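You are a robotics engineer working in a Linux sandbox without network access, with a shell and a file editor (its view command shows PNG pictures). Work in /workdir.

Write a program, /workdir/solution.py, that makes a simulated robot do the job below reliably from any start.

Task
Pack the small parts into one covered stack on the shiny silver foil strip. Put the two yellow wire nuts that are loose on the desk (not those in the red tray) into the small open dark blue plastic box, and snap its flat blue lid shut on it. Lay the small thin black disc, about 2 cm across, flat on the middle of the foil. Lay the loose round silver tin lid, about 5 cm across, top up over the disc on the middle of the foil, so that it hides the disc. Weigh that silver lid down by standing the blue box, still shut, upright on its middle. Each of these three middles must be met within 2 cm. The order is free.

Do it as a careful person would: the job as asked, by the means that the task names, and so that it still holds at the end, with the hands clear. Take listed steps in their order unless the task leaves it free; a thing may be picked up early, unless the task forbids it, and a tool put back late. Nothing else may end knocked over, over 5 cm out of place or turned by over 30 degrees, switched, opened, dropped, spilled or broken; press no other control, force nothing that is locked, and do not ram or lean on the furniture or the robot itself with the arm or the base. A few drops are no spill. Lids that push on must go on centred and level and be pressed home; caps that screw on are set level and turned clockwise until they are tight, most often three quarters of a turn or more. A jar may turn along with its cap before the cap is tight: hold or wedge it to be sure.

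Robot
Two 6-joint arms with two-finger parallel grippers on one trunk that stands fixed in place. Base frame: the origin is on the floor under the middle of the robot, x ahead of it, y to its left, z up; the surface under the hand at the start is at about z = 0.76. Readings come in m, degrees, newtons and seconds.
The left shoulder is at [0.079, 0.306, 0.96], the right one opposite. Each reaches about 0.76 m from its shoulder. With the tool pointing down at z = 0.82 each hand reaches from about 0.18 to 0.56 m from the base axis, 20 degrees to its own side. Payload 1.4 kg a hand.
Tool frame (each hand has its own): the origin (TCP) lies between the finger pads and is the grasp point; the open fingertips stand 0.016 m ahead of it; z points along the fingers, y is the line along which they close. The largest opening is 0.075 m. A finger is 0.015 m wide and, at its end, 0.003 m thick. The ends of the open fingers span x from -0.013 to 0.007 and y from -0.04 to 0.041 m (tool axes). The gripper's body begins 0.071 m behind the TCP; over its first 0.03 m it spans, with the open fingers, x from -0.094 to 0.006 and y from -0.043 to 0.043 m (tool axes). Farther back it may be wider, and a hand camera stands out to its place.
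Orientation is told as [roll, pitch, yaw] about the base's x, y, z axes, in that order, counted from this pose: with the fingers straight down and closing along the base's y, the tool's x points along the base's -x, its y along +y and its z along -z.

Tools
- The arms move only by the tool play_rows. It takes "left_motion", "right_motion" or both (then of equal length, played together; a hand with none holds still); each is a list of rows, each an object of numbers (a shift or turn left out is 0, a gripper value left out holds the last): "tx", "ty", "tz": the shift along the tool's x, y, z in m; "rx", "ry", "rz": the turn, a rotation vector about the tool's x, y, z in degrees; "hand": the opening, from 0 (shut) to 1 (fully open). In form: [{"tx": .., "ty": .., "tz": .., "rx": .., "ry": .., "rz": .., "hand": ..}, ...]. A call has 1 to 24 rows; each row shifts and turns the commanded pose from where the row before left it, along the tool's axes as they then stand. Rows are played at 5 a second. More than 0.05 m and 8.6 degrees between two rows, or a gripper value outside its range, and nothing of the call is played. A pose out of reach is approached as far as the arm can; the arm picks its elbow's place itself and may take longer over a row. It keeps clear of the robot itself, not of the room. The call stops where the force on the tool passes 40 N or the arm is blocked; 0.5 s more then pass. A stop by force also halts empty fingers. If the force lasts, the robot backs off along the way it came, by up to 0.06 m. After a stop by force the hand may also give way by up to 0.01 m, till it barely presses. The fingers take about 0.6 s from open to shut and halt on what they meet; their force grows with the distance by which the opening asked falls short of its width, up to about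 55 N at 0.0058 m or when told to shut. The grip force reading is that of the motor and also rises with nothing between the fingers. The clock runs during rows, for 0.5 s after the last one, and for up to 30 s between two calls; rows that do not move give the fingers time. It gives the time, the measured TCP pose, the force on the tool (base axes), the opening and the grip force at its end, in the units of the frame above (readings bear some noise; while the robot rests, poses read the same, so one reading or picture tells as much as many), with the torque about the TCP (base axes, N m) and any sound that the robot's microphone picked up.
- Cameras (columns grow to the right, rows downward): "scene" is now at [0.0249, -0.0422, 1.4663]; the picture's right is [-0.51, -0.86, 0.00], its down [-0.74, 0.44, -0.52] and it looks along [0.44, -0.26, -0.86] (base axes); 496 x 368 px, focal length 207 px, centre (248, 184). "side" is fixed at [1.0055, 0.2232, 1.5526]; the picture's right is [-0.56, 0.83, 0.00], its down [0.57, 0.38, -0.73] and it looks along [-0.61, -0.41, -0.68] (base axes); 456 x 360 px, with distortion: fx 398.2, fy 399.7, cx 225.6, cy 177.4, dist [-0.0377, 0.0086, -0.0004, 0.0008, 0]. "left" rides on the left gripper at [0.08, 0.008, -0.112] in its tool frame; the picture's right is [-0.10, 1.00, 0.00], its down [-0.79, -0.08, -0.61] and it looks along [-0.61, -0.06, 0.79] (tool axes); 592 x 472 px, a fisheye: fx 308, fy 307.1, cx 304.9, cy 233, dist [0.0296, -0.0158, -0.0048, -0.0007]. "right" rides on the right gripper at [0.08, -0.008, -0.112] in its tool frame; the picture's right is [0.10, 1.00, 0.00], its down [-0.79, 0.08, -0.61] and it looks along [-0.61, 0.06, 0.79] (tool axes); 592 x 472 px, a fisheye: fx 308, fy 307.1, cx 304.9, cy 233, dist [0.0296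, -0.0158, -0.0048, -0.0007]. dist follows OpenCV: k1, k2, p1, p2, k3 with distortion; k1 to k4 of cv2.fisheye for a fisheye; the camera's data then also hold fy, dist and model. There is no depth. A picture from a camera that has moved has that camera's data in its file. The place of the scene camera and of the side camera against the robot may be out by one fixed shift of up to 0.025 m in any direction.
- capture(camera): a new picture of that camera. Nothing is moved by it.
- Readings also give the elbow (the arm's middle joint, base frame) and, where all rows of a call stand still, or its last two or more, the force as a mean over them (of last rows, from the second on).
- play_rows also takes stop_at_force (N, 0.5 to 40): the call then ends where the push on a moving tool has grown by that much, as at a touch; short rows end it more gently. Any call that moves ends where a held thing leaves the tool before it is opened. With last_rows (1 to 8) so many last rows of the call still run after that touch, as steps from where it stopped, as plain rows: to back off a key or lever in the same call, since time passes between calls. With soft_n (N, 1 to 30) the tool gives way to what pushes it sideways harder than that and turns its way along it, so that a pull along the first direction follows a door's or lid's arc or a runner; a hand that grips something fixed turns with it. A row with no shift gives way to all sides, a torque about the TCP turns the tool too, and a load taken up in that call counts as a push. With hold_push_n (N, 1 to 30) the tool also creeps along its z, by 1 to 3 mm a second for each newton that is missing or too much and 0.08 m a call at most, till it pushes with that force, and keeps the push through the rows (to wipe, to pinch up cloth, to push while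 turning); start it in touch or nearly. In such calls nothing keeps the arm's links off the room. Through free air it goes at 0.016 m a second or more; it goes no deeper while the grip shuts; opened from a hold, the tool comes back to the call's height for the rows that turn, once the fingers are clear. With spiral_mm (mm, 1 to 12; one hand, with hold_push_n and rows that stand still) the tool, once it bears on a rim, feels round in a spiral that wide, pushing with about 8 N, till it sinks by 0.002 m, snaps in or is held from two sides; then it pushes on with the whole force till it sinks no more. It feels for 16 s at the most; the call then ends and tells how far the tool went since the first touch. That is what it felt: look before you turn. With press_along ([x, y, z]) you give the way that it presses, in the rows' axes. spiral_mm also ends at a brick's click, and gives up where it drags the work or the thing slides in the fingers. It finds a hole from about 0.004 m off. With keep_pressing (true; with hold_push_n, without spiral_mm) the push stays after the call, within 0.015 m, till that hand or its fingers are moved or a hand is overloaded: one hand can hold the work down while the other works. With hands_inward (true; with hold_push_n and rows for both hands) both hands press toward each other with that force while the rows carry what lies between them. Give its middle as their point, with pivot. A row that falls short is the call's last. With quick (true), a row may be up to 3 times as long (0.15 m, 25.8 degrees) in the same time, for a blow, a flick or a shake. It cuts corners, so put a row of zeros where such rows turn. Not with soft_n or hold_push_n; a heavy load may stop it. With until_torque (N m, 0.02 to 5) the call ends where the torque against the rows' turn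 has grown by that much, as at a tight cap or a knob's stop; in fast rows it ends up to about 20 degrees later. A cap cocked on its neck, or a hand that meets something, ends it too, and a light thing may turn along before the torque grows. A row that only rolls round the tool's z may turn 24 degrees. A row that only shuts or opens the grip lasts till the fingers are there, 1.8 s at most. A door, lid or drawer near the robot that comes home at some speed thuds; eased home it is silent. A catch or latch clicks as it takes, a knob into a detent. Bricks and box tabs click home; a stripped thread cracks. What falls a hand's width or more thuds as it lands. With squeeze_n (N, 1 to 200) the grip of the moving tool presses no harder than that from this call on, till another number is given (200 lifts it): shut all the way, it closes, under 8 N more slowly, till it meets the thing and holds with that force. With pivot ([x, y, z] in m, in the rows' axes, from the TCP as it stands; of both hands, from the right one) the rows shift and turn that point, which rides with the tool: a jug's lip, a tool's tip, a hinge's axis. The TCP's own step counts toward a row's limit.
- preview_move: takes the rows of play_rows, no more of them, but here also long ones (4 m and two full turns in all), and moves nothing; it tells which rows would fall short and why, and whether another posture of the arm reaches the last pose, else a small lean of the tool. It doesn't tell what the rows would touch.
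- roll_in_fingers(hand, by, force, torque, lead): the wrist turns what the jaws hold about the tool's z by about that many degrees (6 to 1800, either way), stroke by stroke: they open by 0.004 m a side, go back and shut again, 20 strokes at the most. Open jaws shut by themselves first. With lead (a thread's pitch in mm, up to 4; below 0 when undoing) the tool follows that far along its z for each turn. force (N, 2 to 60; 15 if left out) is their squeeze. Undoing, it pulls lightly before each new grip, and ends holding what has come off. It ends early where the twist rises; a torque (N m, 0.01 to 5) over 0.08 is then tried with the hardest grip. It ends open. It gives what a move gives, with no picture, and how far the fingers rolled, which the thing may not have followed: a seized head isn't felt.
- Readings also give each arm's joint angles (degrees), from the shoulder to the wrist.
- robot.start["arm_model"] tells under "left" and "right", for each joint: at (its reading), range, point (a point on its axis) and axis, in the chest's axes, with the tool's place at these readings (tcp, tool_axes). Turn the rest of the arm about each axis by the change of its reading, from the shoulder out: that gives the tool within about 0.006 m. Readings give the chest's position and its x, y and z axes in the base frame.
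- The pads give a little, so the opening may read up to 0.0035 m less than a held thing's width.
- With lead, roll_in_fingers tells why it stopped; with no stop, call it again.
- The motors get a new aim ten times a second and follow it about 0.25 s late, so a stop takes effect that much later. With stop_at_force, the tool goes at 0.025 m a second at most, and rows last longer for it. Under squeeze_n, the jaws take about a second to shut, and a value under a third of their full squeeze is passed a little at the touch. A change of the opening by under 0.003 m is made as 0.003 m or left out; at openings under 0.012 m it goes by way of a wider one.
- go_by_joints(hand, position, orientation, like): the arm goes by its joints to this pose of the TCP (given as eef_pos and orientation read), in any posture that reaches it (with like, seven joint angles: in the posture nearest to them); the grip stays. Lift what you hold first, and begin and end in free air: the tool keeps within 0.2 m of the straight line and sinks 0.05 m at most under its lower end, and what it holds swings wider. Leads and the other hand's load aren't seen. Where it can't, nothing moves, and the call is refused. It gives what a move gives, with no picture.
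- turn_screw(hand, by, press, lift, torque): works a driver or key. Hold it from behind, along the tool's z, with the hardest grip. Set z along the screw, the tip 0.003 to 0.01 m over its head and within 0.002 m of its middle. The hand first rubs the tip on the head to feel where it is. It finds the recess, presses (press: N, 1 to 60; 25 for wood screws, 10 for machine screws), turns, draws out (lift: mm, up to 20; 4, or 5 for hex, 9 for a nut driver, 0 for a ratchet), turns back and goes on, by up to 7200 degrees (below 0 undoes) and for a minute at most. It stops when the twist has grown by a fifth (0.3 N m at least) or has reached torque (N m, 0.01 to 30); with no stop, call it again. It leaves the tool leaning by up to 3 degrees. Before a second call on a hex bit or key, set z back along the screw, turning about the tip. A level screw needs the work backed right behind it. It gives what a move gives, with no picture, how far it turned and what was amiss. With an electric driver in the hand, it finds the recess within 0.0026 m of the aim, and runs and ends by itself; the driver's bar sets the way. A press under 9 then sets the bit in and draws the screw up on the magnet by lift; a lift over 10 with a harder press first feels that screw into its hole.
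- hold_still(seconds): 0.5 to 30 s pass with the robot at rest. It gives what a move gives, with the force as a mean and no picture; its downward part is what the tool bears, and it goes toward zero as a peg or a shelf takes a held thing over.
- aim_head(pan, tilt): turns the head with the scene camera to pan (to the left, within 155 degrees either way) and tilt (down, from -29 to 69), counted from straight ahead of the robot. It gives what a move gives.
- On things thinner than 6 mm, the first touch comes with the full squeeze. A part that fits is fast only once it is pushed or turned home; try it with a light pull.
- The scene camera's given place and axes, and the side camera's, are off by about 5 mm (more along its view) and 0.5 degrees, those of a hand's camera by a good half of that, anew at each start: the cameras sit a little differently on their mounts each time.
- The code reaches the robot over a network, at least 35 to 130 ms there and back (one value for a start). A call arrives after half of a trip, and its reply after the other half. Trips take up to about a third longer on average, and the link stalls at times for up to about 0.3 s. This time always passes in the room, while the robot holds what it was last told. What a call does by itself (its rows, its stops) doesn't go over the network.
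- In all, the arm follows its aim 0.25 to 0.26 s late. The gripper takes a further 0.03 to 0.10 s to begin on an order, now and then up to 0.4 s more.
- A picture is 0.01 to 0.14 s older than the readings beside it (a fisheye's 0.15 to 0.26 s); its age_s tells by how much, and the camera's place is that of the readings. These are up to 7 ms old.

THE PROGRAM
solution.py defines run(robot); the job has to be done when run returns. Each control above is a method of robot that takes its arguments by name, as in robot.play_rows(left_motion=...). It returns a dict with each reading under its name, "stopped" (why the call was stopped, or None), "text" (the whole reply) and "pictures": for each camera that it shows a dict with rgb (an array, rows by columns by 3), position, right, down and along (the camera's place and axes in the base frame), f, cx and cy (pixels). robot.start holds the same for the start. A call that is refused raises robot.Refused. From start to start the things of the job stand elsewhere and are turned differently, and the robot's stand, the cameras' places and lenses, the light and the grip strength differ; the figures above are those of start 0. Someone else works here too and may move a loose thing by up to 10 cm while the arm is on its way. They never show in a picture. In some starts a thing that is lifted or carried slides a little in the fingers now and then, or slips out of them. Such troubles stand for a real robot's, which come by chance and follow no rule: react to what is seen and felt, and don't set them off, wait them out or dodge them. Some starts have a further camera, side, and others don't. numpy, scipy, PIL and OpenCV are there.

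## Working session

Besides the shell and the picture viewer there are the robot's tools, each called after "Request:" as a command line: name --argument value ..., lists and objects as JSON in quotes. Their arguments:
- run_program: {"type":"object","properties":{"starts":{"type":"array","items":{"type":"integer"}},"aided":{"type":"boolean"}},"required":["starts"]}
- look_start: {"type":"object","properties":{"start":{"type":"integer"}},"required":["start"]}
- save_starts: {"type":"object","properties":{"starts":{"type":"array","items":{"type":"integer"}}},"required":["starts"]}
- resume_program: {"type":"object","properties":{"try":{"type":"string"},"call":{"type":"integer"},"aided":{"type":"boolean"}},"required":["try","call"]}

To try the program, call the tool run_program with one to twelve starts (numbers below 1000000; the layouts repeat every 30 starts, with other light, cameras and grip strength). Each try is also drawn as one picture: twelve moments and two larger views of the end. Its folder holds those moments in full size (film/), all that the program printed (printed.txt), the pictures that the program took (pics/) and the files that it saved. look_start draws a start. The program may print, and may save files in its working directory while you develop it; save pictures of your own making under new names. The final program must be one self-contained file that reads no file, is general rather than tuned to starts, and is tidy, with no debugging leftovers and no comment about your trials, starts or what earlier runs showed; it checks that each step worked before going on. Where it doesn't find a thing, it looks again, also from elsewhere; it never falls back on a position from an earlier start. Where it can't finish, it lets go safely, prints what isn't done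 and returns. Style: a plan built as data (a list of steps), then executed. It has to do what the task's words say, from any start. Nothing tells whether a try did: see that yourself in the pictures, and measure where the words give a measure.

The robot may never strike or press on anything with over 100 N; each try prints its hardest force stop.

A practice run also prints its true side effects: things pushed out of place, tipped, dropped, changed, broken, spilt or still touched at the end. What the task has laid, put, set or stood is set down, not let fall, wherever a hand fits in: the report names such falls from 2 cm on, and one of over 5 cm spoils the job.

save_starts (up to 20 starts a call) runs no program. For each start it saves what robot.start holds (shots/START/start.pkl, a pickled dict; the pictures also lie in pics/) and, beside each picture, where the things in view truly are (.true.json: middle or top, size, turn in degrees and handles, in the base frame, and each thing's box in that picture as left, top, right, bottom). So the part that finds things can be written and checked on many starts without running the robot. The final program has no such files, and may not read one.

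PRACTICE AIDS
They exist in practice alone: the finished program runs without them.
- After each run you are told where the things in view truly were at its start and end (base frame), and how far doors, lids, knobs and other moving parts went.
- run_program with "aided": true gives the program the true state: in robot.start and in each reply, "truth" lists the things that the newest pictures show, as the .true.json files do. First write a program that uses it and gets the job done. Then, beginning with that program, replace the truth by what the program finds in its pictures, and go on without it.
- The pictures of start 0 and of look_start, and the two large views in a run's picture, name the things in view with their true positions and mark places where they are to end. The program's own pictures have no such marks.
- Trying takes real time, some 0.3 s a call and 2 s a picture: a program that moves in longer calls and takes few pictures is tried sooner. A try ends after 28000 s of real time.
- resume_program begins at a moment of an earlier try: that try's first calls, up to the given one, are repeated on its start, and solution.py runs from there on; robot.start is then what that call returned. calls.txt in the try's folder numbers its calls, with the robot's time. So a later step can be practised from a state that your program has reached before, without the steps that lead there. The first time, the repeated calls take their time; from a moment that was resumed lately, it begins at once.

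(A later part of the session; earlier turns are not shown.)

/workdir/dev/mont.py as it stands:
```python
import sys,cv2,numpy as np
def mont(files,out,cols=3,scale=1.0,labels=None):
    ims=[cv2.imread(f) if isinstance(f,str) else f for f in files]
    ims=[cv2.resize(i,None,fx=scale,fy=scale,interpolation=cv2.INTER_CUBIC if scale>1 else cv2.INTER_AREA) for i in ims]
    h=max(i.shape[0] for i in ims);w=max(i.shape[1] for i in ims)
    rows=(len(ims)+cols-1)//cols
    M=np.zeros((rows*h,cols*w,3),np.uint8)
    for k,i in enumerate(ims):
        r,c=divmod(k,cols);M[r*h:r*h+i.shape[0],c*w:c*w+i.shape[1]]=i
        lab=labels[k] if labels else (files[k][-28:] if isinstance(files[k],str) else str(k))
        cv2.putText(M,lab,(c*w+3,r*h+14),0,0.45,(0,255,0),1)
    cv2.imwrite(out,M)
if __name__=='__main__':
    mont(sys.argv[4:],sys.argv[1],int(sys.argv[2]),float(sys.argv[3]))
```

Request:
run_program --starts '[0,1,7,21,27,29,34,38]' --aided true

```text
start 0: the program ran to its end; ended at 88 s after 68 calls; force stops 0; side effects: none; picture: runs/010_start0/film.png
truly, at the start (base frame, m): yellow wire nut middle [0.392, 0.072, 0.769], turned -41.0 degrees; blue pill box middle [0.376, -0.158, 0.781], turned -135.0 degrees; yellow wire nut middle [0.291, -0.127, 0.769], turned -74.0 degrees; lens cap middle [0.326, -0.078, 0.763], turned -115.0 degrees; antistatic bag middle [0.208, -0.123, 0.767], its own corners [[0.245, -0.056, 0.761], [0.144, -0.163, 0.76], [0.171, -0.188, 0.771], [0.271, -0.083, 0.774]], 100% lying open; wide screw tin lid middle [0.29, -0.021, 0.765], turned -135.0 degrees; blue pill box lid middle [0.24, -0.212, 0.763], turned -135.0 degrees; extension cord middle [0.314, -0.408, 0.766]; screw bag middle [0.413,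 -0.287, 0.765], its own corners [[0.37, -0.264, 0.765], [0.389, -0.33, 0.764], [0.453, -0.31, 0.765], [0.434, -0.246, 0.766]], 100% lying open; mounting screw middle [0.41, -0.3, 0.762], turned -27.0 degrees; mounting screw middle [0.413, -0.29, 0.763], turned -32.0 degrees; mounting screw middle [0.417, -0.28, 0.763], turned -39.0 degrees; long screwdriver middle [0.427, -0.385, 0.771], turned 22.0 degrees; clamp strap middle [0.467, -0.313, 0.785], slid to 0.0001 (shut 0.002, open 0.0); white dimmer knob middle [0.508, -0.259, 0.814], turned to -0.0 degrees (shut 0.0, open 300.0); wire stripper middle [0.421, -0.422, 0.765], turned 23.0 degrees
truly, at the end (base frame, m): yellow wire nut middle [0.392, 0.072, 0.769], turned -41.0 degrees; blue pill box middle [0.376, -0.158, 0.781], turned -135.0 degrees; yellow wire nut middle [0.291, -0.127, 0.769], turned -74.0 degrees; lens cap middle [0.326, -0.078, 0.763], turned -115.0 degrees; antistatic bag middle [0.208, -0.123, 0.767], its own corners [[0.245, -0.056, 0.761], [0.144, -0.163, 0.76], [0.171, -0.188, 0.771], [0.271, -0.083, 0.774]], 100% lying open; wide screw tin lid middle [0.29, -0.021, 0.765], turned -135.0 degrees; extension cord middle [0.314, -0.408, 0.766]; long screwdriver middle [0.427, -0.385, 0.771], turned 22.0 degrees; extension cord middle [0.189, -0.476, 0.764]; wire stripper middle [0.421, -0.422, 0.765], turned 23.0 degrees; wire stripper handle middle [0.408, -0.449, 0.765], turned to 0.0 degrees (shut 0.0, open 18.0); spinner wheel middle [0.408, -0.501, 0.767], turned to -0.0 degrees (shut 0.0, open 360.0); fidget spinner middle [0.408, -0.501, 0.767], turned -31.0 degrees; screw bag middle [0.413, -0.287, 0.765], its own corners [[0.37, -0.264, 0.765], [0.389, -0.33, 0.764], [0.453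, -0.31, 0.765], [0.434, -0.246, 0.766]], 100% lying open; blue wire spool middle [0.407, -0.551, 0.78], turned -135.0 degrees; blue pill box lid middle [0.24, -0.212, 0.763], turned -135.0 degrees
truly, parts that move: clamp strap slides from 2 (shut) to 0 (open) mm: 0.1 at the start, 0.1 to 0.1 on the way, 0.1 at the end; white dimmer knob turns from 0 (shut) to 300 (open) degrees: -0 at the start, -0 to -0 on the way, -0 at the end; near clamp screw turns from 720 (shut) to 0 (open) degrees: 0 at the start, 0 to 0 on the way, 0 at the end; second plate screw turns from 1080 (shut) to 0 (open) degrees: 1080 at the start, 1080 to 1080 on the way, 1080 at the end; first plate screw turns from 1080 (shut) to 0 (open) degrees: 1080 at the start, 1080 to 1080 on the way, 1080 at the end; far clamp screw turns from 720 (shut) to 0 (open) degrees: 0 at the start, 0 to 0 on the way, 0 at the end; wire stripper handle turns from 0 (shut) to 18 (open) degrees: 0 at the start, 0 to 0 on the way, 0 at the end; spinner wheel turns from 0 (shut) to 360 (open) degrees: -0 at the start, -0 to -0 on the way, -0 at the end

start 1: the program ran to its end; ended at 82 s after 68 calls; force stops 0; side effects: none; picture: runs/010_start1/film.png
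truly, at the start (base frame, m): yellow wire nut middle [0.301, 0.32, 0.769], turned -107.0 degrees; blue pill box middle [0.305, 0.06, 0.781], turned -90.0 degrees; yellow wire nut middle [0.345, 0.009, 0.769], turned 29.0 degrees; lens cap middle [0.192, 0.218, 0.763], turned 81.0 degrees; antistatic bag middle [0.234, -0.04, 0.767], its own corners [[0.213, 0.034, 0.761], [0.217, -0.114, 0.76], [0.254, -0.112, 0.771], [0.25, 0.033, 0.774]], 100% lying open; wide screw tin lid middle [0.22, 0.09, 0.765], turned -90.0 degrees; blue pill box lid middle [0.32, -0.08, 0.763], turned -90.0 degrees; black patch cable middle [0.433, 0.391, 0.763]; desk display middle [0.516, 0.345, 0.81], turned -34.0 degrees; narrow screw tin lid middle [0.25, 0.55, 0.793], turned -90.0 degrees; plastic vial middle [0.513, 0.258, 0.764], turned -86.0 degrees; narrow screw tin middle [0.25, 0.55, 0.777], turned -90.0 degrees; screw bag middle [0.495, -0.011, 0.765], its own corners [[0.448, -0.025, 0.765], [0.509, -0.058, 0.764], [0.54, 0.001, 0.765], [0.481, 0.033, 0.766]], 100% lying open; loyalty card middle [0.474, 0.164, 0.76], turned -101.0 degrees; patch cable plug middle [0.561, 0.271, 0.763], turned 86.0 degrees; white dimmer knob middle [0.542, 0.076, 0.814], turned to -0.0 degrees (shut 0.0, open 300.0)
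truly, at the end (base frame, m): yellow wire nut middle [0.301, 0.32, 0.769], turned -107.0 degrees; blue pill box middle [0.305, 0.06, 0.781], turned -90.0 degrees; yellow wire nut middle [0.345, 0.009, 0.769], turned 29.0 degrees; lens cap middle [0.192, 0.218, 0.763], turned 81.0 degrees; antistatic bag middle [0.234, -0.04, 0.767], its own corners [[0.213, 0.034, 0.761], [0.217, -0.114, 0.76], [0.254, -0.112, 0.771], [0.25, 0.033, 0.774]], 100% lying open; wide screw tin lid middle [0.22, 0.09, 0.765], turned -90.0 degrees; narrow screw tin lid middle [0.25, 0.55, 0.793], turned -90.0 degrees; narrow screw tin middle [0.25, 0.55, 0.777], turned -90.0 degrees; black patch cable middle [0.433, 0.391, 0.763]; wide screw tin middle [0.162, 0.568, 0.779], turned -92.0 degrees; desk display middle [0.516, 0.345, 0.81], turned -34.0 degrees; extension cord middle [0.47, -0.303, 0.764]; string light bundle middle [0.496, -0.562, 0.782], turned -78.0 degrees; extension cord socket middle [0.542, -0.394, 0.772], turned 20.0 degrees; plastic vial middle [0.513, 0.258, 0.764], turned -86.0 degrees; patch cable plug middle [0.442, 0.625, 0.763], turned 165.0 degrees
truly, parts that move: white dimmer knob turns from 0 (shut) to 300 (open) degrees: -0 at the start, -0 to -0 on the way, -0 at the end; clamp strap slides from 2 (shut) to 0 (open) mm: 0.1 at the start, 0.1 to 0.1 on the way, 0.1 at the end; near clamp screw turns from 720 (shut) to 0 (open) degrees: 0 at the start, 0 to 0 on the way, 0 at the end; first plate screw turns from 1080 (shut) to 0 (open) degrees: 1080 at the start, 1080 to 1080 on the way, 1080 at the end; second plate screw turns from 1080 (shut) to 0 (open) degrees: 1080 at the start, 1080 to 1080 on the way, 1080 at the end

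start 7: the program ran to its end; ended at 82 s after 68 calls; force stops 0; side effects: none; picture: runs/010_start7/film.png
truly, at the start (base frame, m): yellow wire nut middle [0.438, 0.01, 0.769], turned 149.0 degrees; blue pill box middle [0.313, -0.163, 0.781], turned -135.0 degrees; yellow wire nut middle [0.366, -0.088, 0.769], turned 156.0 degrees; lens cap middle [0.484, -0.129, 0.763], turned -153.0 degrees; antistatic bag middle [0.208, -0.194, 0.767], its own corners [[0.245, -0.126, 0.761], [0.144, -0.234, 0.76], [0.171, -0.259, 0.771], [0.271, -0.153, 0.774]], 100% lying open; wide screw tin lid middle [0.29, -0.092, 0.765], turned -135.0 degrees; blue pill box lid middle [0.24, -0.283, 0.763], turned -135.0 degrees; screw bag middle [0.413, -0.358, 0.765], its own corners [[0.37, -0.334, 0.765], [0.39, -0.401, 0.764], [0.453, -0.381, 0.765], [0.434, -0.316, 0.766]], 100% lying open; mounting screw middle [0.417, -0.35, 0.763], turned -39.0 degrees; mounting screw middle [0.413, -0.36, 0.763], turned -32.0 degrees; extension cord middle [0.314, -0.478, 0.766]; white dimmer knob middle [0.508, -0.33, 0.814], turned to -0.0 degrees (shut 0.0, open 300.0); long screwdriver middle [0.428, -0.455, 0.771], turned 22.0 degrees; white dimmer middle [0.508, -0.33, 0.793], turned -127.0 degrees; white metal box middle [0.503, -0.336, 0.78], turned -127.0 degrees; wire stripper middle [0.421, -0.493, 0.765], turned 23.0 degrees
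truly, at the end (base frame, m): yellow wire nut middle [0.438, 0.01, 0.769], turned 149.0 degrees; blue pill box middle [0.313, -0.163, 0.781], turned -135.0 degrees; yellow wire nut middle [0.366, -0.088, 0.769], turned 156.0 degrees; lens cap middle [0.484, -0.129, 0.763], turned -153.0 degrees; antistatic bag middle [0.208, -0.194, 0.767], its own corners [[0.245, -0.126, 0.761], [0.144, -0.234, 0.76], [0.171, -0.259, 0.771], [0.271, -0.153, 0.774]], 100% lying open; wide screw tin lid middle [0.29, -0.092, 0.765], turned -135.0 degrees; extension cord middle [0.314, -0.478, 0.766]; long screwdriver middle [0.428, -0.455, 0.771], turned 22.0 degrees; blue pill box lid middle [0.24, -0.283, 0.763], turned -135.0 degrees; screw bag middle [0.413, -0.358, 0.765], its own corners [[0.37, -0.334, 0.765], [0.39, -0.401, 0.764], [0.453, -0.381, 0.765], [0.434, -0.316, 0.766]], 100% lying open; wire stripper middle [0.421, -0.493, 0.765], turned 23.0 degrees; extension cord middle [0.189, -0.547, 0.764]; clamp strap middle [0.467, -0.383, 0.785], slid to 0.0001 (shut 0.002, open 0.0); wire stripper handle middle [0.408, -0.52, 0.765], turned to 0.0 degrees (shut 0.0, open 18.0); white dimmer knob middle [0.508, -0.33, 0.814], turned to -0.0 degrees (shut 0.0, open 300.0); spinner wheel middle [0.408, -0.572, 0.767], turned to -0.0 degrees (shut 0.0, open 360.0)
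truly, parts that move: white dimmer knob turns from 0 (shut) to 300 (open) degrees: -0 at the start, -0 to -0 on the way, -0 at the end; clamp strap slides from 2 (shut) to 0 (open) mm: 0.1 at the start, 0.1 to 0.1 on the way, 0.1 at the end; near clamp screw turns from 720 (shut) to 0 (open) degrees: 0 at the start, 0 to 0 on the way, 0 at the end; second plate screw turns from 1080 (shut) to 0 (open) degrees: 1080 at the start, 1080 to 1080 on the way, 1080 at the end; first plate screw turns from 1080 (shut) to 0 (open) degrees: 1080 at the start, 1080 to 1080 on the way, 1080 at the end; far clamp screw turns from 720 (shut) to 0 (open) degrees: 0 at the start, 0 to 0 on the way, 0 at the end; wire stripper handle turns from 0 (shut) to 18 (open) degrees: 0 at the start, 0 to 0 on the way, 0 at the end; spinner wheel turns from 0 (shut) to 360 (open) degrees: -0 at the start, -0 to -0 on the way, -0 at the end

start 21: the program ran to its end; ended at 81 s after 68 calls; force stops 0; side effects: none; picture: runs/010_start21/film.png
truly, at the start (base frame, m): yellow wire nut middle [0.342, 0.475, 0.769], turned -106.0 degrees; blue pill box middle [0.362, 0.133, 0.781], turned -90.0 degrees; yellow wire nut middle [0.341, 0.374, 0.769], turned -170.0 degrees; lens cap middle [0.301, 0.229, 0.763], turned 170.0 degrees; antistatic bag middle [0.234, 0.06, 0.767], its own corners [[0.213, 0.134, 0.761], [0.217, -0.014, 0.76], [0.254, -0.012, 0.771], [0.25, 0.133, 0.774]], 100% lying open; wide screw tin lid middle [0.22, 0.19, 0.765], turned -90.0 degrees; blue pill box lid middle [0.32, 0.02, 0.763], turned -90.0 degrees; screw bag middle [0.495, 0.089, 0.765], its own corners [[0.448, 0.075, 0.765], [0.509, 0.042, 0.764], [0.54, 0.101, 0.765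], [0.481, 0.133, 0.766]], 100% lying open; extension cord middle [0.51, -0.066, 0.766]; wide screw tin middle [0.143, 0.538, 0.779], turned -92.0 degrees; loyalty card middle [0.474, 0.264, 0.76], turned -101.0 degrees; white dimmer knob middle [0.542, 0.176, 0.814], turned to -0.0 degrees (shut 0.0, open 300.0); long screwdriver middle [0.574, 0.03, 0.771], turned 67.0 degrees; black patch cable middle [0.433, 0.491, 0.763]; white dimmer middle [0.542, 0.176, 0.793], turned -82.0 degrees; plastic vial middle [0.513, 0.358, 0.764], turned -86.0 degrees
truly, at the end (base frame, m): yellow wire nut middle [0.342, 0.475, 0.769], turned -106.0 degrees; blue pill box middle [0.362, 0.133, 0.781], turned -90.0 degrees; yellow wire nut middle [0.341, 0.374, 0.769], turned -170.0 degrees; lens cap middle [0.301, 0.229, 0.763], turned 170.0 degrees; antistatic bag middle [0.234, 0.06, 0.767], its own corners [[0.213, 0.134, 0.761], [0.217, -0.014, 0.76], [0.254, -0.012, 0.771], [0.25, 0.133, 0.774]], 100% lying open; wide screw tin lid middle [0.22, 0.19, 0.765], turned -90.0 degrees; wide screw tin middle [0.143, 0.538, 0.779], turned -92.0 degrees; black patch cable middle [0.433, 0.491, 0.763]; string light bundle middle [0.496, -0.462, 0.782], turned -78.0 degrees; narrow screw tin lid middle [0.25, 0.65, 0.793], turned -90.0 degrees; desk display middle [0.516, 0.445, 0.81], turned -34.0 degrees; narrow screw tin middle [0.25, 0.65, 0.777], turned -90.0 degrees; plastic vial middle [0.513, 0.358, 0.764], turned -86.0 degrees; loyalty card middle [0.474, 0.264, 0.76], turned -101.0 degrees; short screwdriver middle [0.44, -0.668, 0.769], turned -82.0 degrees; extension cord middle [0.47, -0.203, 0.764]
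truly, parts that move: white dimmer knob turns from 0 (shut) to 300 (open) degrees: -0 at the start, -0 to -0 on the way, -0 at the end; wire stripper handle turns from 0 (shut) to 18 (open) degrees: 0 at the start, 0 to 0 on the way, 0 at the end; clamp strap slides from 2 (shut) to 0 (open) mm: 0.1 at the start, 0.1 to 0.1 on the way, 0.1 at the end; near clamp screw turns from 720 (shut) to 0 (open) degrees: 0 at the start, 0 to 0 on the way, 0 at the end; first plate screw turns from 1080 (shut) to 0 (open) degrees: 1080 at the start, 1080 to 1080 on the way, 1080 at the end; far clamp screw turns from 720 (shut) to 0 (open) degrees: 0 at the start, 0 to 0 on the way, 0 at the end

start 27: the program crashed; ended at 9 s after 10 calls; force stops 0; side effects: none; picture: runs/010_start27/film.png
truly, at the start (base frame, m): yellow wire nut middle [0.282, 0.003, 0.769], turned 145.0 degrees; blue pill box middle [0.36, -0.1, 0.781], turned -90.0 degrees; yellow wire nut middle [0.37, 0.056, 0.769], turned -102.0 degrees; lens cap middle [0.28, -0.093, 0.763], turned -163.0 degrees; antistatic bag middle [0.234, -0.19, 0.767], its own corners [[0.213, -0.116, 0.761], [0.217, -0.264, 0.76], [0.254, -0.262, 0.771], [0.25, -0.117, 0.774]], 100% lying open; wide screw tin lid middle [0.22, -0.06, 0.765], turned -90.0 degrees; blue pill box lid middle [0.32, -0.23, 0.763], turned -90.0 degrees; screw bag middle [0.495, -0.161, 0.765], its own corners [[0.448, -0.175, 0.765], [0.509, -0.208, 0.764], [0.54, -0.149, 0.765], [0.481, -0.117, 0.766]], 100% lying open; wide screw tin middle [0.275, 0.301, 0.779], turned 124.0 degrees; white dimmer knob middle [0.542, -0.074, 0.814], turned to -0.0 degrees (shut 0.0, open 300.0); white dimmer middle [0.542, -0.074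, 0.793], turned -82.0 degrees; black patch cable middle [0.433, 0.241, 0.763]; white metal box middle [0.543, -0.082, 0.78], turned -82.0 degrees; loyalty card middle [0.474, 0.014, 0.76], turned -101.0 degrees; extension cord middle [0.51, -0.316, 0.766]; long screwdriver middle [0.574, -0.22, 0.771], turned 67.0 degrees
truly, at the end (base frame, m): yellow wire nut middle [0.282, 0.003, 0.769], turned 145.0 degrees; blue pill box middle [0.36, -0.1, 0.781], turned -90.0 degrees; yellow wire nut middle [0.37, 0.056, 0.769], turned -102.0 degrees; lens cap middle [0.28, -0.093, 0.763], turned -163.0 degrees; antistatic bag middle [0.234, -0.19, 0.767], its own corners [[0.213, -0.116, 0.761], [0.217, -0.264, 0.76], [0.254, -0.262, 0.771], [0.25, -0.117, 0.774]], 100% lying open; wide screw tin lid middle [0.22, -0.06, 0.765], turned -90.0 degrees; blue pill box lid middle [0.32, -0.23, 0.763], turned -90.0 degrees; loyalty card middle [0.474, 0.014, 0.76], turned -101.0 degrees; white dimmer knob middle [0.542, -0.074, 0.814], turned to -0.0 degrees (shut 0.0, open 300.0); screw bag middle [0.495, -0.161, 0.765], its own corners [[0.448, -0.175, 0.765], [0.509, -0.208, 0.764], [0.54, -0.149, 0.765], [0.481, -0.117, 0.766]], 100% lying open; white dimmer middle [0.542, -0.074, 0.793], turned -82.0 degrees; wide screw tin middle [0.275, 0.301, 0.779], turned 124.0 degrees; white metal box middle [0.543, -0.082, 0.78], turned -82.0 degrees; plastic vial middle [0.513, 0.108, 0.764], turned -86.0 degrees; black patch cable middle [0.433, 0.241, 0.763]; desk display middle [0.516, 0.195, 0.81], turned -34.0 degrees
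truly, parts that move: white dimmer knob turns from 0 (shut) to 300 (open) degrees: -0 at the start, -0 to -0 on the way, -0 at the end; clamp strap slides from 2 (shut) to 0 (open) mm: 0.1 at the start, 0.1 to 0.1 on the way, 0.1 at the end
Traceback (most recent call last):
  File "solution.py", line 254, in run
    a.move(aim);l0=a.lag();a.rest();r=robot.capture(camera=s);shot(a,r['pictures'][s],r.get('truth'))
    ~~~~~~^^^^^
  File "solution.py", line 225, in move
    self.play(poses)
    ~~~~~~~~~^^^^^^^
  File "solution.py", line 206, in play
    raise Setback(f"the {self.side} arm was stopped")
<run_path>.Setback: the right arm was stopped

start 29: the program ran to its end; ended at 81 s after 68 calls; force stops 0; side effects: none; picture: runs/010_start29/film.png
truly, at the start (base frame, m): yellow wire nut middle [0.571, 0.047, 0.769], turned -92.0 degrees; blue pill box middle [0.31, -0.078, 0.781], turned -135.0 degrees; yellow wire nut middle [0.452, 0.011, 0.769], turned -127.0 degrees; lens cap middle [0.323, -0.158, 0.763], turned -40.0 degrees; antistatic bag middle [0.208, -0.123, 0.767], its own corners [[0.245, -0.056, 0.761], [0.144, -0.163, 0.76], [0.171, -0.188, 0.771], [0.271, -0.083, 0.774]], 100% lying open; wide screw tin lid middle [0.29, -0.021, 0.765], turned -135.0 degrees; blue pill box lid middle [0.24, -0.212, 0.763], turned -135.0 degrees; screw bag middle [0.413, -0.287, 0.765], its own corners [[0.37, -0.264, 0.765], [0.389, -0.33, 0.764], [0.453, -0.31, 0.765], [0.434, -0.246, 0.766]], 100% lying open; extension cord middle [0.314, -0.408, 0.766]; long screwdriver middle [0.427, -0.385, 0.771], turned 22.0 degrees; clamp strap middle [0.467, -0.313, 0.785], slid to 0.0001 (shut 0.002, open 0.0); white dimmer knob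 middle [0.508, -0.259, 0.814], turned to -0.0 degrees (shut 0.0, open 300.0); white dimmer middle [0.508, -0.259, 0.793], turned -127.0 degrees; wire stripper middle [0.421, -0.422, 0.765], turned 23.0 degrees; white metal box middle [0.503, -0.265, 0.78], turned -127.0 degrees; wire stripper handle middle [0.408, -0.449, 0.765], turned to 0.0 degrees (shut 0.0, open 18.0)
truly, at the end (base frame, m): yellow wire nut middle [0.571, 0.047, 0.769], turned -92.0 degrees; blue pill box middle [0.31, -0.078, 0.781], turned -135.0 degrees; yellow wire nut middle [0.452, 0.011, 0.769], turned -127.0 degrees; lens cap middle [0.323, -0.158, 0.763], turned -40.0 degrees; antistatic bag middle [0.208, -0.123, 0.767], its own corners [[0.245, -0.056, 0.761], [0.144, -0.163, 0.76], [0.171, -0.188, 0.771], [0.271, -0.083, 0.774]], 100% lying open; wide screw tin lid middle [0.29, -0.021, 0.765], turned -135.0 degrees; extension cord middle [0.314, -0.408, 0.766]; long screwdriver middle [0.427, -0.385, 0.771], turned 22.0 degrees; extension cord middle [0.189, -0.476, 0.764]; wire stripper middle [0.421, -0.422, 0.765], turned 23.0 degrees; wire stripper handle middle [0.408, -0.449, 0.765], turned to 0.0 degrees (shut 0.0, open 18.0); spinner wheel middle [0.408, -0.501, 0.767], turned to -0.0 degrees (shut 0.0, open 360.0); fidget spinner middle [0.408, -0.501, 0.767], turned -31.0 degrees; screw bag middle [0.413, -0.287, 0.765], its own corners [[0.37, -0.264, 0.765], [0.389, -0.33, 0.764], [0.453, -0.31, 0.765], [0.434, -0.246, 0.766]], 100% lying open; blue wire spool middle [0.407, -0.551, 0.78], turned -135.0 degrees; blue pill box lid middle [0.24, -0.212, 0.763], turned -135.0 degrees
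truly, parts that move: clamp strap slides from 2 (shut) to 0 (open) mm: 0.1 at the start, 0.1 to 0.1 on the way, 0.1 at the end; white dimmer knob turns from 0 (shut) to 300 (open) degrees: -0 at the start, -0 to -0 on the way, -0 at the end; wire stripper handle turns from 0 (shut) to 18 (open) degrees: 0 at the start, 0 to 0 on the way, 0 at the end; near clamp screw turns from 720 (shut) to 0 (open) degrees: 0 at the start, 0 to 0 on the way, 0 at the end; second plate screw turns from 1080 (shut) to 0 (open) degrees: 1080 at the start, 1080 to 1080 on the way, 1080 at the end; first plate screw turns from 1080 (shut) to 0 (open) degrees: 1080 at the start, 1080 to 1080 on the way, 1080 at the end; spinner wheel turns from 0 (shut) to 360 (open) degrees: -0 at the start, -0 to -0 on the way, -0 at the end; far clamp screw turns from 720 (shut) to 0 (open) degrees: 0 at the start, 0 to 0 on the way, 0 at the end

start 34: the program crashed; ended at 15 s after 16 calls; force stops 0; side effects: none; picture: runs/010_start34/film.png
truly, at the start (base frame, m): yellow wire nut middle [0.334, 0.272, 0.769], turned 0.0 degrees; blue pill box middle [0.328, -0.079, 0.781], turned -90.0 degrees; yellow wire nut middle [0.383, 0.143, 0.769], turned 88.0 degrees; lens cap middle [0.374, -0.025, 0.763], turned -84.0 degrees; antistatic bag middle [0.234, -0.14, 0.767], its own corners [[0.213, -0.066, 0.761], [0.217, -0.214, 0.76], [0.254, -0.212, 0.771], [0.25, -0.067, 0.774]], 100% lying open; wide screw tin lid middle [0.22, -0.01, 0.765], turned -90.0 degrees; blue pill box lid middle [0.32, -0.18, 0.763], turned -90.0 degrees; screw bag middle [0.495, -0.111, 0.765], its own corners [[0.448, -0.125, 0.765], [0.509, -0.158, 0.764], [0.54, -0.099, 0.765],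 [0.481, -0.067, 0.766]], 100% lying open; white dimmer knob middle [0.542, -0.024, 0.814], turned to -0.0 degrees (shut 0.0, open 300.0); black patch cable middle [0.433, 0.291, 0.763]; white dimmer middle [0.542, -0.024, 0.793], turned -82.0 degrees; extension cord middle [0.51, -0.266, 0.766]; wide screw tin middle [0.357, 0.373, 0.779], turned 93.0 degrees; loyalty card middle [0.474, 0.064, 0.76], turned -101.0 degrees; desk display middle [0.516, 0.245, 0.81], turned -34.0 degrees; long screwdriver middle [0.574, -0.17, 0.771], turned 67.0 degrees
truly, at the end (base frame, m): yellow wire nut middle [0.334, 0.272, 0.769], turned 0.0 degrees; blue pill box middle [0.328, -0.079, 0.781], turned -90.0 degrees; yellow wire nut middle [0.383, 0.143, 0.769], turned 88.0 degrees; lens cap middle [0.374, -0.025, 0.763], turned -84.0 degrees; antistatic bag middle [0.234, -0.14, 0.767], its own corners [[0.213, -0.066, 0.761], [0.217, -0.214, 0.76], [0.254, -0.212, 0.771], [0.25, -0.067, 0.774]], 100% lying open; wide screw tin lid middle [0.22, -0.01, 0.765], turned -90.0 degrees; loyalty card middle [0.474, 0.064, 0.76], turned -101.0 degrees; white dimmer knob middle [0.542, -0.024, 0.814], turned to -0.0 degrees (shut 0.0, open 300.0); blue pill box lid middle [0.32, -0.18, 0.763], turned -90.0 degrees; white dimmer middle [0.542, -0.024, 0.793], turned -82.0 degrees; mounting screw middle [0.493, -0.103, 0.763], turned 6.0 degrees; screw bag middle [0.495, -0.111, 0.765], its own corners [[0.448, -0.125, 0.765], [0.509, -0.158, 0.764], [0.54, -0.099, 0.765], [0.481, -0.067, 0.766]], 100% lying open; first plate screw middle [0.548, -0.065, 0.806], turned to 1080.0 degrees (shut 1080.0, open 0.0); mounting screw middle [0.497, -0.113, 0.763], turned 13.0 degrees; white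 metal box middle [0.543, -0.032, 0.78], turned -82.0 degrees; mounting screw middle [0.502, -0.122, 0.762], turned 18.0 degrees
truly, parts that move: white dimmer knob turns from 0 (shut) to 300 (open) degrees: -0 at the start, -0 to -0 on the way, -0 at the end; clamp strap slides from 2 (shut) to 0 (open) mm: 0.1 at the start, 0.1 to 0.1 on the way, 0.1 at the end; near clamp screw turns from 720 (shut) to 0 (open) degrees: 0 at the start, 0 to 0 on the way, 0 at the end; first plate screw turns from 1080 (shut) to 0 (open) degrees: 1080 at the start, 1080 to 1080 on the way, 1080 at the end
Traceback (most recent call last):
  File "solution.py", line 254, in run
    a.move(aim);l0=a.lag();a.rest();r=robot.capture(camera=s);shot(a,r['pictures'][s],r.get('truth'))
    ~~~~~~^^^^^
  File "solution.py", line 225, in move
    self.play(poses)
    ~~~~~~~~~^^^^^^^
  File "solution.py", line 206, in play
    raise Setback(f"the {self.side} arm was stopped")
<run_path>.Setback: the right arm was stopped

start 38: the program ran to its end; ended at 81 s after 68 calls; force stops 0; side effects: none; picture: runs/010_start38/film.png
truly, at the start (base frame, m): yellow wire nut middle [0.381, -0.057, 0.769], turned -165.0 degrees; blue pill box middle [0.328, -0.161, 0.781], turned -135.0 degrees; yellow wire nut middle [0.32, -0.098, 0.769], turned -132.0 degrees; lens cap middle [0.357, 0.124, 0.763], turned 65.0 degrees; antistatic bag middle [0.208, -0.123, 0.767], its own corners [[0.245, -0.056, 0.761], [0.144, -0.163, 0.76], [0.171, -0.188, 0.771], [0.271, -0.083, 0.774]], 100% lying open; wide screw tin lid middle [0.29, -0.021, 0.765], turned -135.0 degrees; screw bag middle [0.413, -0.287, 0.765], its own corners [[0.37, -0.264, 0.765], [0.389, -0.33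, 0.764], [0.453, -0.31, 0.765], [0.434, -0.246, 0.766]], 100% lying open; blue pill box lid middle [0.24, -0.212, 0.763], turned -135.0 degrees; clamp strap middle [0.467, -0.313, 0.785], slid to 0.0001 (shut 0.002, open 0.0); white dimmer knob middle [0.508, -0.259, 0.814], turned to -0.0 degrees (shut 0.0, open 300.0); long screwdriver middle [0.428, -0.385, 0.771], turned 22.0 degrees; extension cord middle [0.314, -0.408, 0.766]; white dimmer middle [0.508, -0.259, 0.793], turned -127.0 degrees; wire stripper middle [0.421, -0.422, 0.765], turned 23.0 degrees; white metal box middle [0.503, -0.265, 0.78], turned -127.0 degrees; wire stripper handle middle [0.408, -0.449, 0.765], turned to 0.0 degrees (shut 0.0, open 18.0)
truly, at the end (base frame, m): yellow wire nut middle [0.381, -0.057, 0.769], turned -165.0 degrees; blue pill box middle [0.328, -0.161, 0.781], turned -135.0 degrees; yellow wire nut middle [0.32, -0.098, 0.769], turned -132.0 degrees; lens cap middle [0.357, 0.124, 0.763], turned 65.0 degrees; antistatic bag middle [0.208, -0.123, 0.767], its own corners [[0.245, -0.056, 0.761], [0.144, -0.163, 0.76], [0.171, -0.188, 0.771], [0.271, -0.083, 0.774]], 100% lying open; wide screw tin lid middle [0.29, -0.021, 0.765], turned -135.0 degrees; extension cord middle [0.314, -0.408, 0.766]; long screwdriver middle [0.428, -0.385, 0.771], turned 22.0 degrees; extension cord middle [0.189, -0.476, 0.764]; wire stripper middle [0.421, -0.422, 0.765], turned 23.0 degrees; wire stripper handle middle [0.408, -0.449, 0.765], turned to 0.0 degrees (shut 0.0, open 18.0); spinner wheel middle [0.408, -0.501, 0.767], turned to -0.0 degrees (shut 0.0, open 360.0); fidget spinner middle [0.408, -0.501, 0.767], turned -31.0 degrees; screw bag middle [0.413, -0.287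, 0.765], its own corners [[0.37, -0.264, 0.765], [0.389, -0.33, 0.764], [0.453, -0.31, 0.765], [0.434, -0.246, 0.766]], 100% lying open; blue wire spool middle [0.407, -0.551, 0.78], turned -135.0 degrees; blue pill box lid middle [0.24, -0.212, 0.763], turned -135.0 degrees
truly, parts that move: clamp strap slides from 2 (shut) to 0 (open) mm: 0.1 at the start, 0.1 to 0.1 on the way, 0.1 at the end; white dimmer knob turns from 0 (shut) to 300 (open) degrees: -0 at the start, -0 to -0 on the way, -0 at the end; wire stripper handle turns from 0 (shut) to 18 (open) degrees: 0 at the start, 0 to 0 on the way, 0 at the end; near clamp screw turns from 720 (shut) to 0 (open) degrees: 0 at the start, 0 to 0 on the way, 0 at the end; second plate screw turns from 1080 (shut) to 0 (open) degrees: 1080 at the start, 1080 to 1080 on the way, 1080 at the end; first plate screw turns from 1080 (shut) to 0 (open) degrees: 1080 at the start, 1080 to 1080 on the way, 1080 at the end; spinner wheel turns from 0 (shut) to 360 (open) degrees: -0 at the start, -0 to -0 on the way, -0 at the end; far clamp screw turns from 720 (shut) to 0 (open) degrees: 0 at the start, 0 to 0 on the way, 0 at the end
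```

```bash
cd /workdir; tail -3 runs/010_start27/calls.txt | cut -c1-600; tail -2 runs/010_start34/calls.txt | cut -c1-600
python3 - <<'E'
import pickle,numpy as np
np.set_printoptions(precision=2,suppress=True,linewidth=200)
for st in (0,1,7,21,29,38):
    _,log,lags=pickle.load(open(f'runs/010_start{st}/log.pkl','rb'))
    for s in('right','left'):
        D=np.degrees([l[1] for l in lags if l[0]==s]);L=np.degrees([l[2] for l in lags if l[0]==s]);L2=np.degrees([l[3] for l in lags if l[0]==s]);E=np.array([l[4] for l in lags if l[0]==s])
        P=np.where(D>1,L,np.nan);N=np.where(D<-1,L,np.nan)
        print(st,s[0],np.nanmean(P,0),np.nanmean(N,0),np.nanstd(P,0),np.abs(L-L2).max().round(2),np.sqrt((E**2).mean(0))[:3]*1e3)
E
```

```text
8 7.0 s hold_still
9 7.1 s capture
10 8.5 s play_rows
15 13.0 s capture
16 14.6 s play_rows
0 r [ 0.27  0.46  0.48  0.17 -0.21  0.46] [-0.16 -0.66 -0.35 -0.4   0.01 -0.3 ] [0.15 0.16 0.22 0.06 0.15 0.17] 0.15 [0.76 0.68 0.76]
0 l [ 0.17  0.46  0.4   0.18 -0.28  0.32] [-0.32 -0.41 -0.41 -0.29  0.09 -0.44] [0.08 0.16 0.17 0.16 0.12 0.11] 0.16 [0.72 1.04 1.22]
1 r [ 0.23  0.43  0.72  0.1  -0.22  0.42] [-0.15 -0.93 -0.09 -0.5  -0.05 -0.19] [0.06 0.14 0.32 0.14 0.07 0.18] 0.11 [1.28 1.2  1.  ]
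1 l [ 0.37  0.68  0.23  0.21 -0.43  0.44] [-0.28 -0.54 -0.48 -0.13  0.08 -0.33] [0.2  0.17 0.33 0.17 0.11 0.14] 0.25 [0.79 1.22 0.83]
7 r [ 0.23  0.6   0.32  0.42 -0.26  0.24] [-0.2  -0.62 -0.63 -0.37  0.06 -0.29] [0.13 0.39 0.27 0.33 0.03 0.16] 0.28 [1.13 1.43 1.44]
7 l [ 0.3   0.45  0.56  0.09 -0.34  0.39] [-0.17 -0.45 -0.15 -0.54 -0.08 -0.29] [0.05 0.12 0.26 0.26 0.1  0.1 ] 0.15 [0.55 0.85 1.29]
21 r [ 0.15  0.38  0.55  0.24 -0.12  0.35] [-0.12 -0.54 -0.32 -0.39 -0.13 -0.45] [0.17 0.53 0.24 0.39 0.06 0.21] 0.26 [0.89 1.61 1.02]
21 l [ 0.15  1.03  0.09  0.45 -0.24  0.4 ] [-0.18 -0.43 -1.   -0.12 -0.14 -0.41] [0.23 0.19 0.37 0.21 0.2  0.3 ] 0.14 [2.06 1.12 1.2 ]
29 r [ 0.36  0.44  0.54  0.23 -0.19  0.29] [-0.3  -0.82 -0.29 -0.36 -0.05 -0.23] [0.26 0.06 0.26 0.18 0.05 0.3 ] 0.2 [1.49 1.21 0.94]
29 l [ 0.14  0.61  0.19  0.53 -0.21  0.28] [-0.22 -0.38 -0.67 -0.15  0.01 -0.33] [0.06 0.24 0.23 0.2  0.11 0.14] 0.13 [0.69 0.78 1.33]
38 r [ 0.18  0.76  0.13  0.16 -0.19  0.26] [-0.29 -0.45 -0.76  0.04  0.03 -0.37] [0.11 0.23 0.32 0.46 0.12 0.15] 0.19 [1.12 0.72 0.95]
38 l [ 0.28  0.55  0.31  0.16 -0.36  0.38] [-0.34 -0.38 -0.54 -0.06  0.04 -0.34] [0.15 0.1  0.23 0.15 0.11 0.25] 0.24 [1.18 1.13 1.22]
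```

```bash
cd /workdir; cat > solution.py <<'E'
def run(robot):
    print(robot.start['text'][:900]); print(robot.start['stopped'])
E
```

```text
(no output)
```

Request:
resume_program --try "010_start27" --call 10

```text
start 27: the program ran to its end; ended at 9 s after 0 calls; force stops 0; side effects: none; picture: runs/011_start27/film.png
truly, at the start (base frame, m): yellow wire nut middle [0.282, 0.003, 0.769], turned 145.0 degrees; blue pill box middle [0.36, -0.1, 0.781], turned -90.0 degrees; yellow wire nut middle [0.37, 0.056, 0.769], turned -102.0 degrees; lens cap middle [0.28, -0.093, 0.763], turned -163.0 degrees; antistatic bag middle [0.234, -0.19, 0.767], its own corners [[0.213, -0.116, 0.761], [0.217, -0.264, 0.76], [0.254, -0.262, 0.771], [0.25, -0.117, 0.774]], 100% lying open; wide screw tin lid middle [0.22, -0.06, 0.765], turned -90.0 degrees; blue pill box lid middle [0.32, -0.23, 0.763], turned -90.0 degrees; screw bag middle [0.495, -0.161, 0.765], its own corners [[0.448, -0.175, 0.765], [0.509, -0.208, 0.764], [0.54, -0.149, 0.765], [0.481, -0.117, 0.766]], 100% lying open; wide screw tin middle [0.275, 0.301, 0.779], turned 124.0 degrees; white dimmer knob middle [0.542, -0.074, 0.814], turned to -0.0 degrees (shut 0.0, open 300.0); white dimmer middle [0.542, -0.074, 0.793], turned -82.0 degrees; black patch cable middle [0.433, 0.241, 0.763]; white metal box middle [0.543, -0.082, 0.78], turned -82.0 degrees; loyalty card middle [0.474, 0.014, 0.76], turned -101.0 degrees; extension cord middle [0.51, -0.316, 0.766]; long screwdriver middle [0.574, -0.22, 0.771], turned 67.0 degrees
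truly, at the end (base frame, m): yellow wire nut middle [0.282, 0.003, 0.769], turned 145.0 degrees; blue pill box middle [0.36, -0.1, 0.781], turned -90.0 degrees; yellow wire nut middle [0.37, 0.056, 0.769], turned -102.0 degrees; lens cap middle [0.28, -0.093, 0.763], turned -163.0 degrees; antistatic bag middle [0.234, -0.19, 0.767], its own corners [[0.213, -0.116, 0.761], [0.217, -0.264, 0.76], [0.254, -0.262, 0.771], [0.25, -0.117, 0.774]], 100% lying open; wide screw tin lid middle [0.22, -0.06, 0.765], turned -90.0 degrees; blue pill box lid middle [0.32, -0.23, 0.763], turned -90.0 degrees; loyalty card middle [0.474, 0.014, 0.76], turned -101.0 degrees; white dimmer knob middle [0.542, -0.074, 0.814], turned to -0.0 degrees (shut 0.0, open 300.0); screw bag middle [0.495, -0.161, 0.765], its own corners [[0.448, -0.175, 0.765], [0.509, -0.208, 0.764], [0.54, -0.149, 0.765], [0.481, -0.117, 0.766]], 100% lying open; white dimmer middle [0.542, -0.074, 0.793], turned -82.0 degrees; wide screw tin middle [0.275, 0.301, 0.779], turned 124.0 degrees; white metal box middle [0.543, -0.082, 0.78], turned -82.0 degrees; plastic vial middle [0.513, 0.108, 0.764], turned -86.0 degrees; black patch cable middle [0.433, 0.241, 0.763]; desk display middle [0.516, 0.195, 0.81], turned -34.0 degrees
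truly, parts that move: white dimmer knob turns from 0 (shut) to 300 (open) degrees: -0 at the start, -0 to -0 on the way, -0 at the end
time_s: 8.5
left_eef_pos: [0.256, 0.0991, 1.0237]
left_orientation: [0.3, -0.3, -0.1]
left_force: [0.0, 0.0, -0.6]
left_moment: [-0.02, -0.02, -0.01]
left_gripper_width: 0.075
left_gripper_force: 0.0
left_joint angles: [40.2, 9.7, 0.0, 84.0, 86.2, 90.4, 40.1]
left_elbow: [0.1089, 0.2581, 1.22]
right_eef_pos: [0.2653, -0.0533, 0.9379]
right_orientation: [0.0, 0.0, 7.3]
right_force: [-3.1, -3.3, -1.2]
right_moment: [0.06, -0.03, 0.04]
right_gripper_width: 0.075
right_gripper_force: 0.0
right_joint angles: [45.4, 18.6, 0.0, 92.4, 69.0, 90.0, 38.1]
right_elbow: [0.133, -0.226, 1.2099]
right hand out of reach, approached as far as the arm can: row 4 (row 4: the arm would meet the other arm; short by 0.023 m and 3.0 degrees)
right joints allow a turn about the tool's z of: [80.0, 0.0]
chest position: [0.0, -0.0, 0.96]
chest axes: [[1.0, 0.0, 0.0], [0.0, 1.0, 0.0], [0.0, 0.0, 1.0]]
head pan, ti
None
```

```bash
cd /workdir; python3 - <<'E'
import pickle,numpy as np
np.set_printoptions(precision=3,suppress=True,linewidth=200)
A=np.array([[*d['left_eef_pos'],*d['right_eef_pos'],d['left_orientation'][2],d['right_orientation'][2]] for d in [pickle.load(open(f'shots/{s}/start.pkl','rb')) for s in range(40)]])
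print(A.min(0),A.max(0),(A[:,1]-A[:,4]).min())
import sys,cv2;sys.path.insert(0,'dev')
from mont import mont
_,log,_=pickle.load(open('runs/010_start29/log.pkl','rb'))
ims=[(255*(v['pic']['rgb'][:400,:,::-1]/255.)**0.7).astype('uint8') for v in log]
mont(ims,'view/a.png',5,0.56,[f"{i}{v['side'][0]}" for i,v in enumerate(log)])
E
```

```text
[ 0.242  0.004  0.99   0.248 -0.29   0.993 -0.7   -0.1  ] [0.335 0.418 1.031 0.34  0.021 1.03  0.3   0.3  ] 0.1953
```

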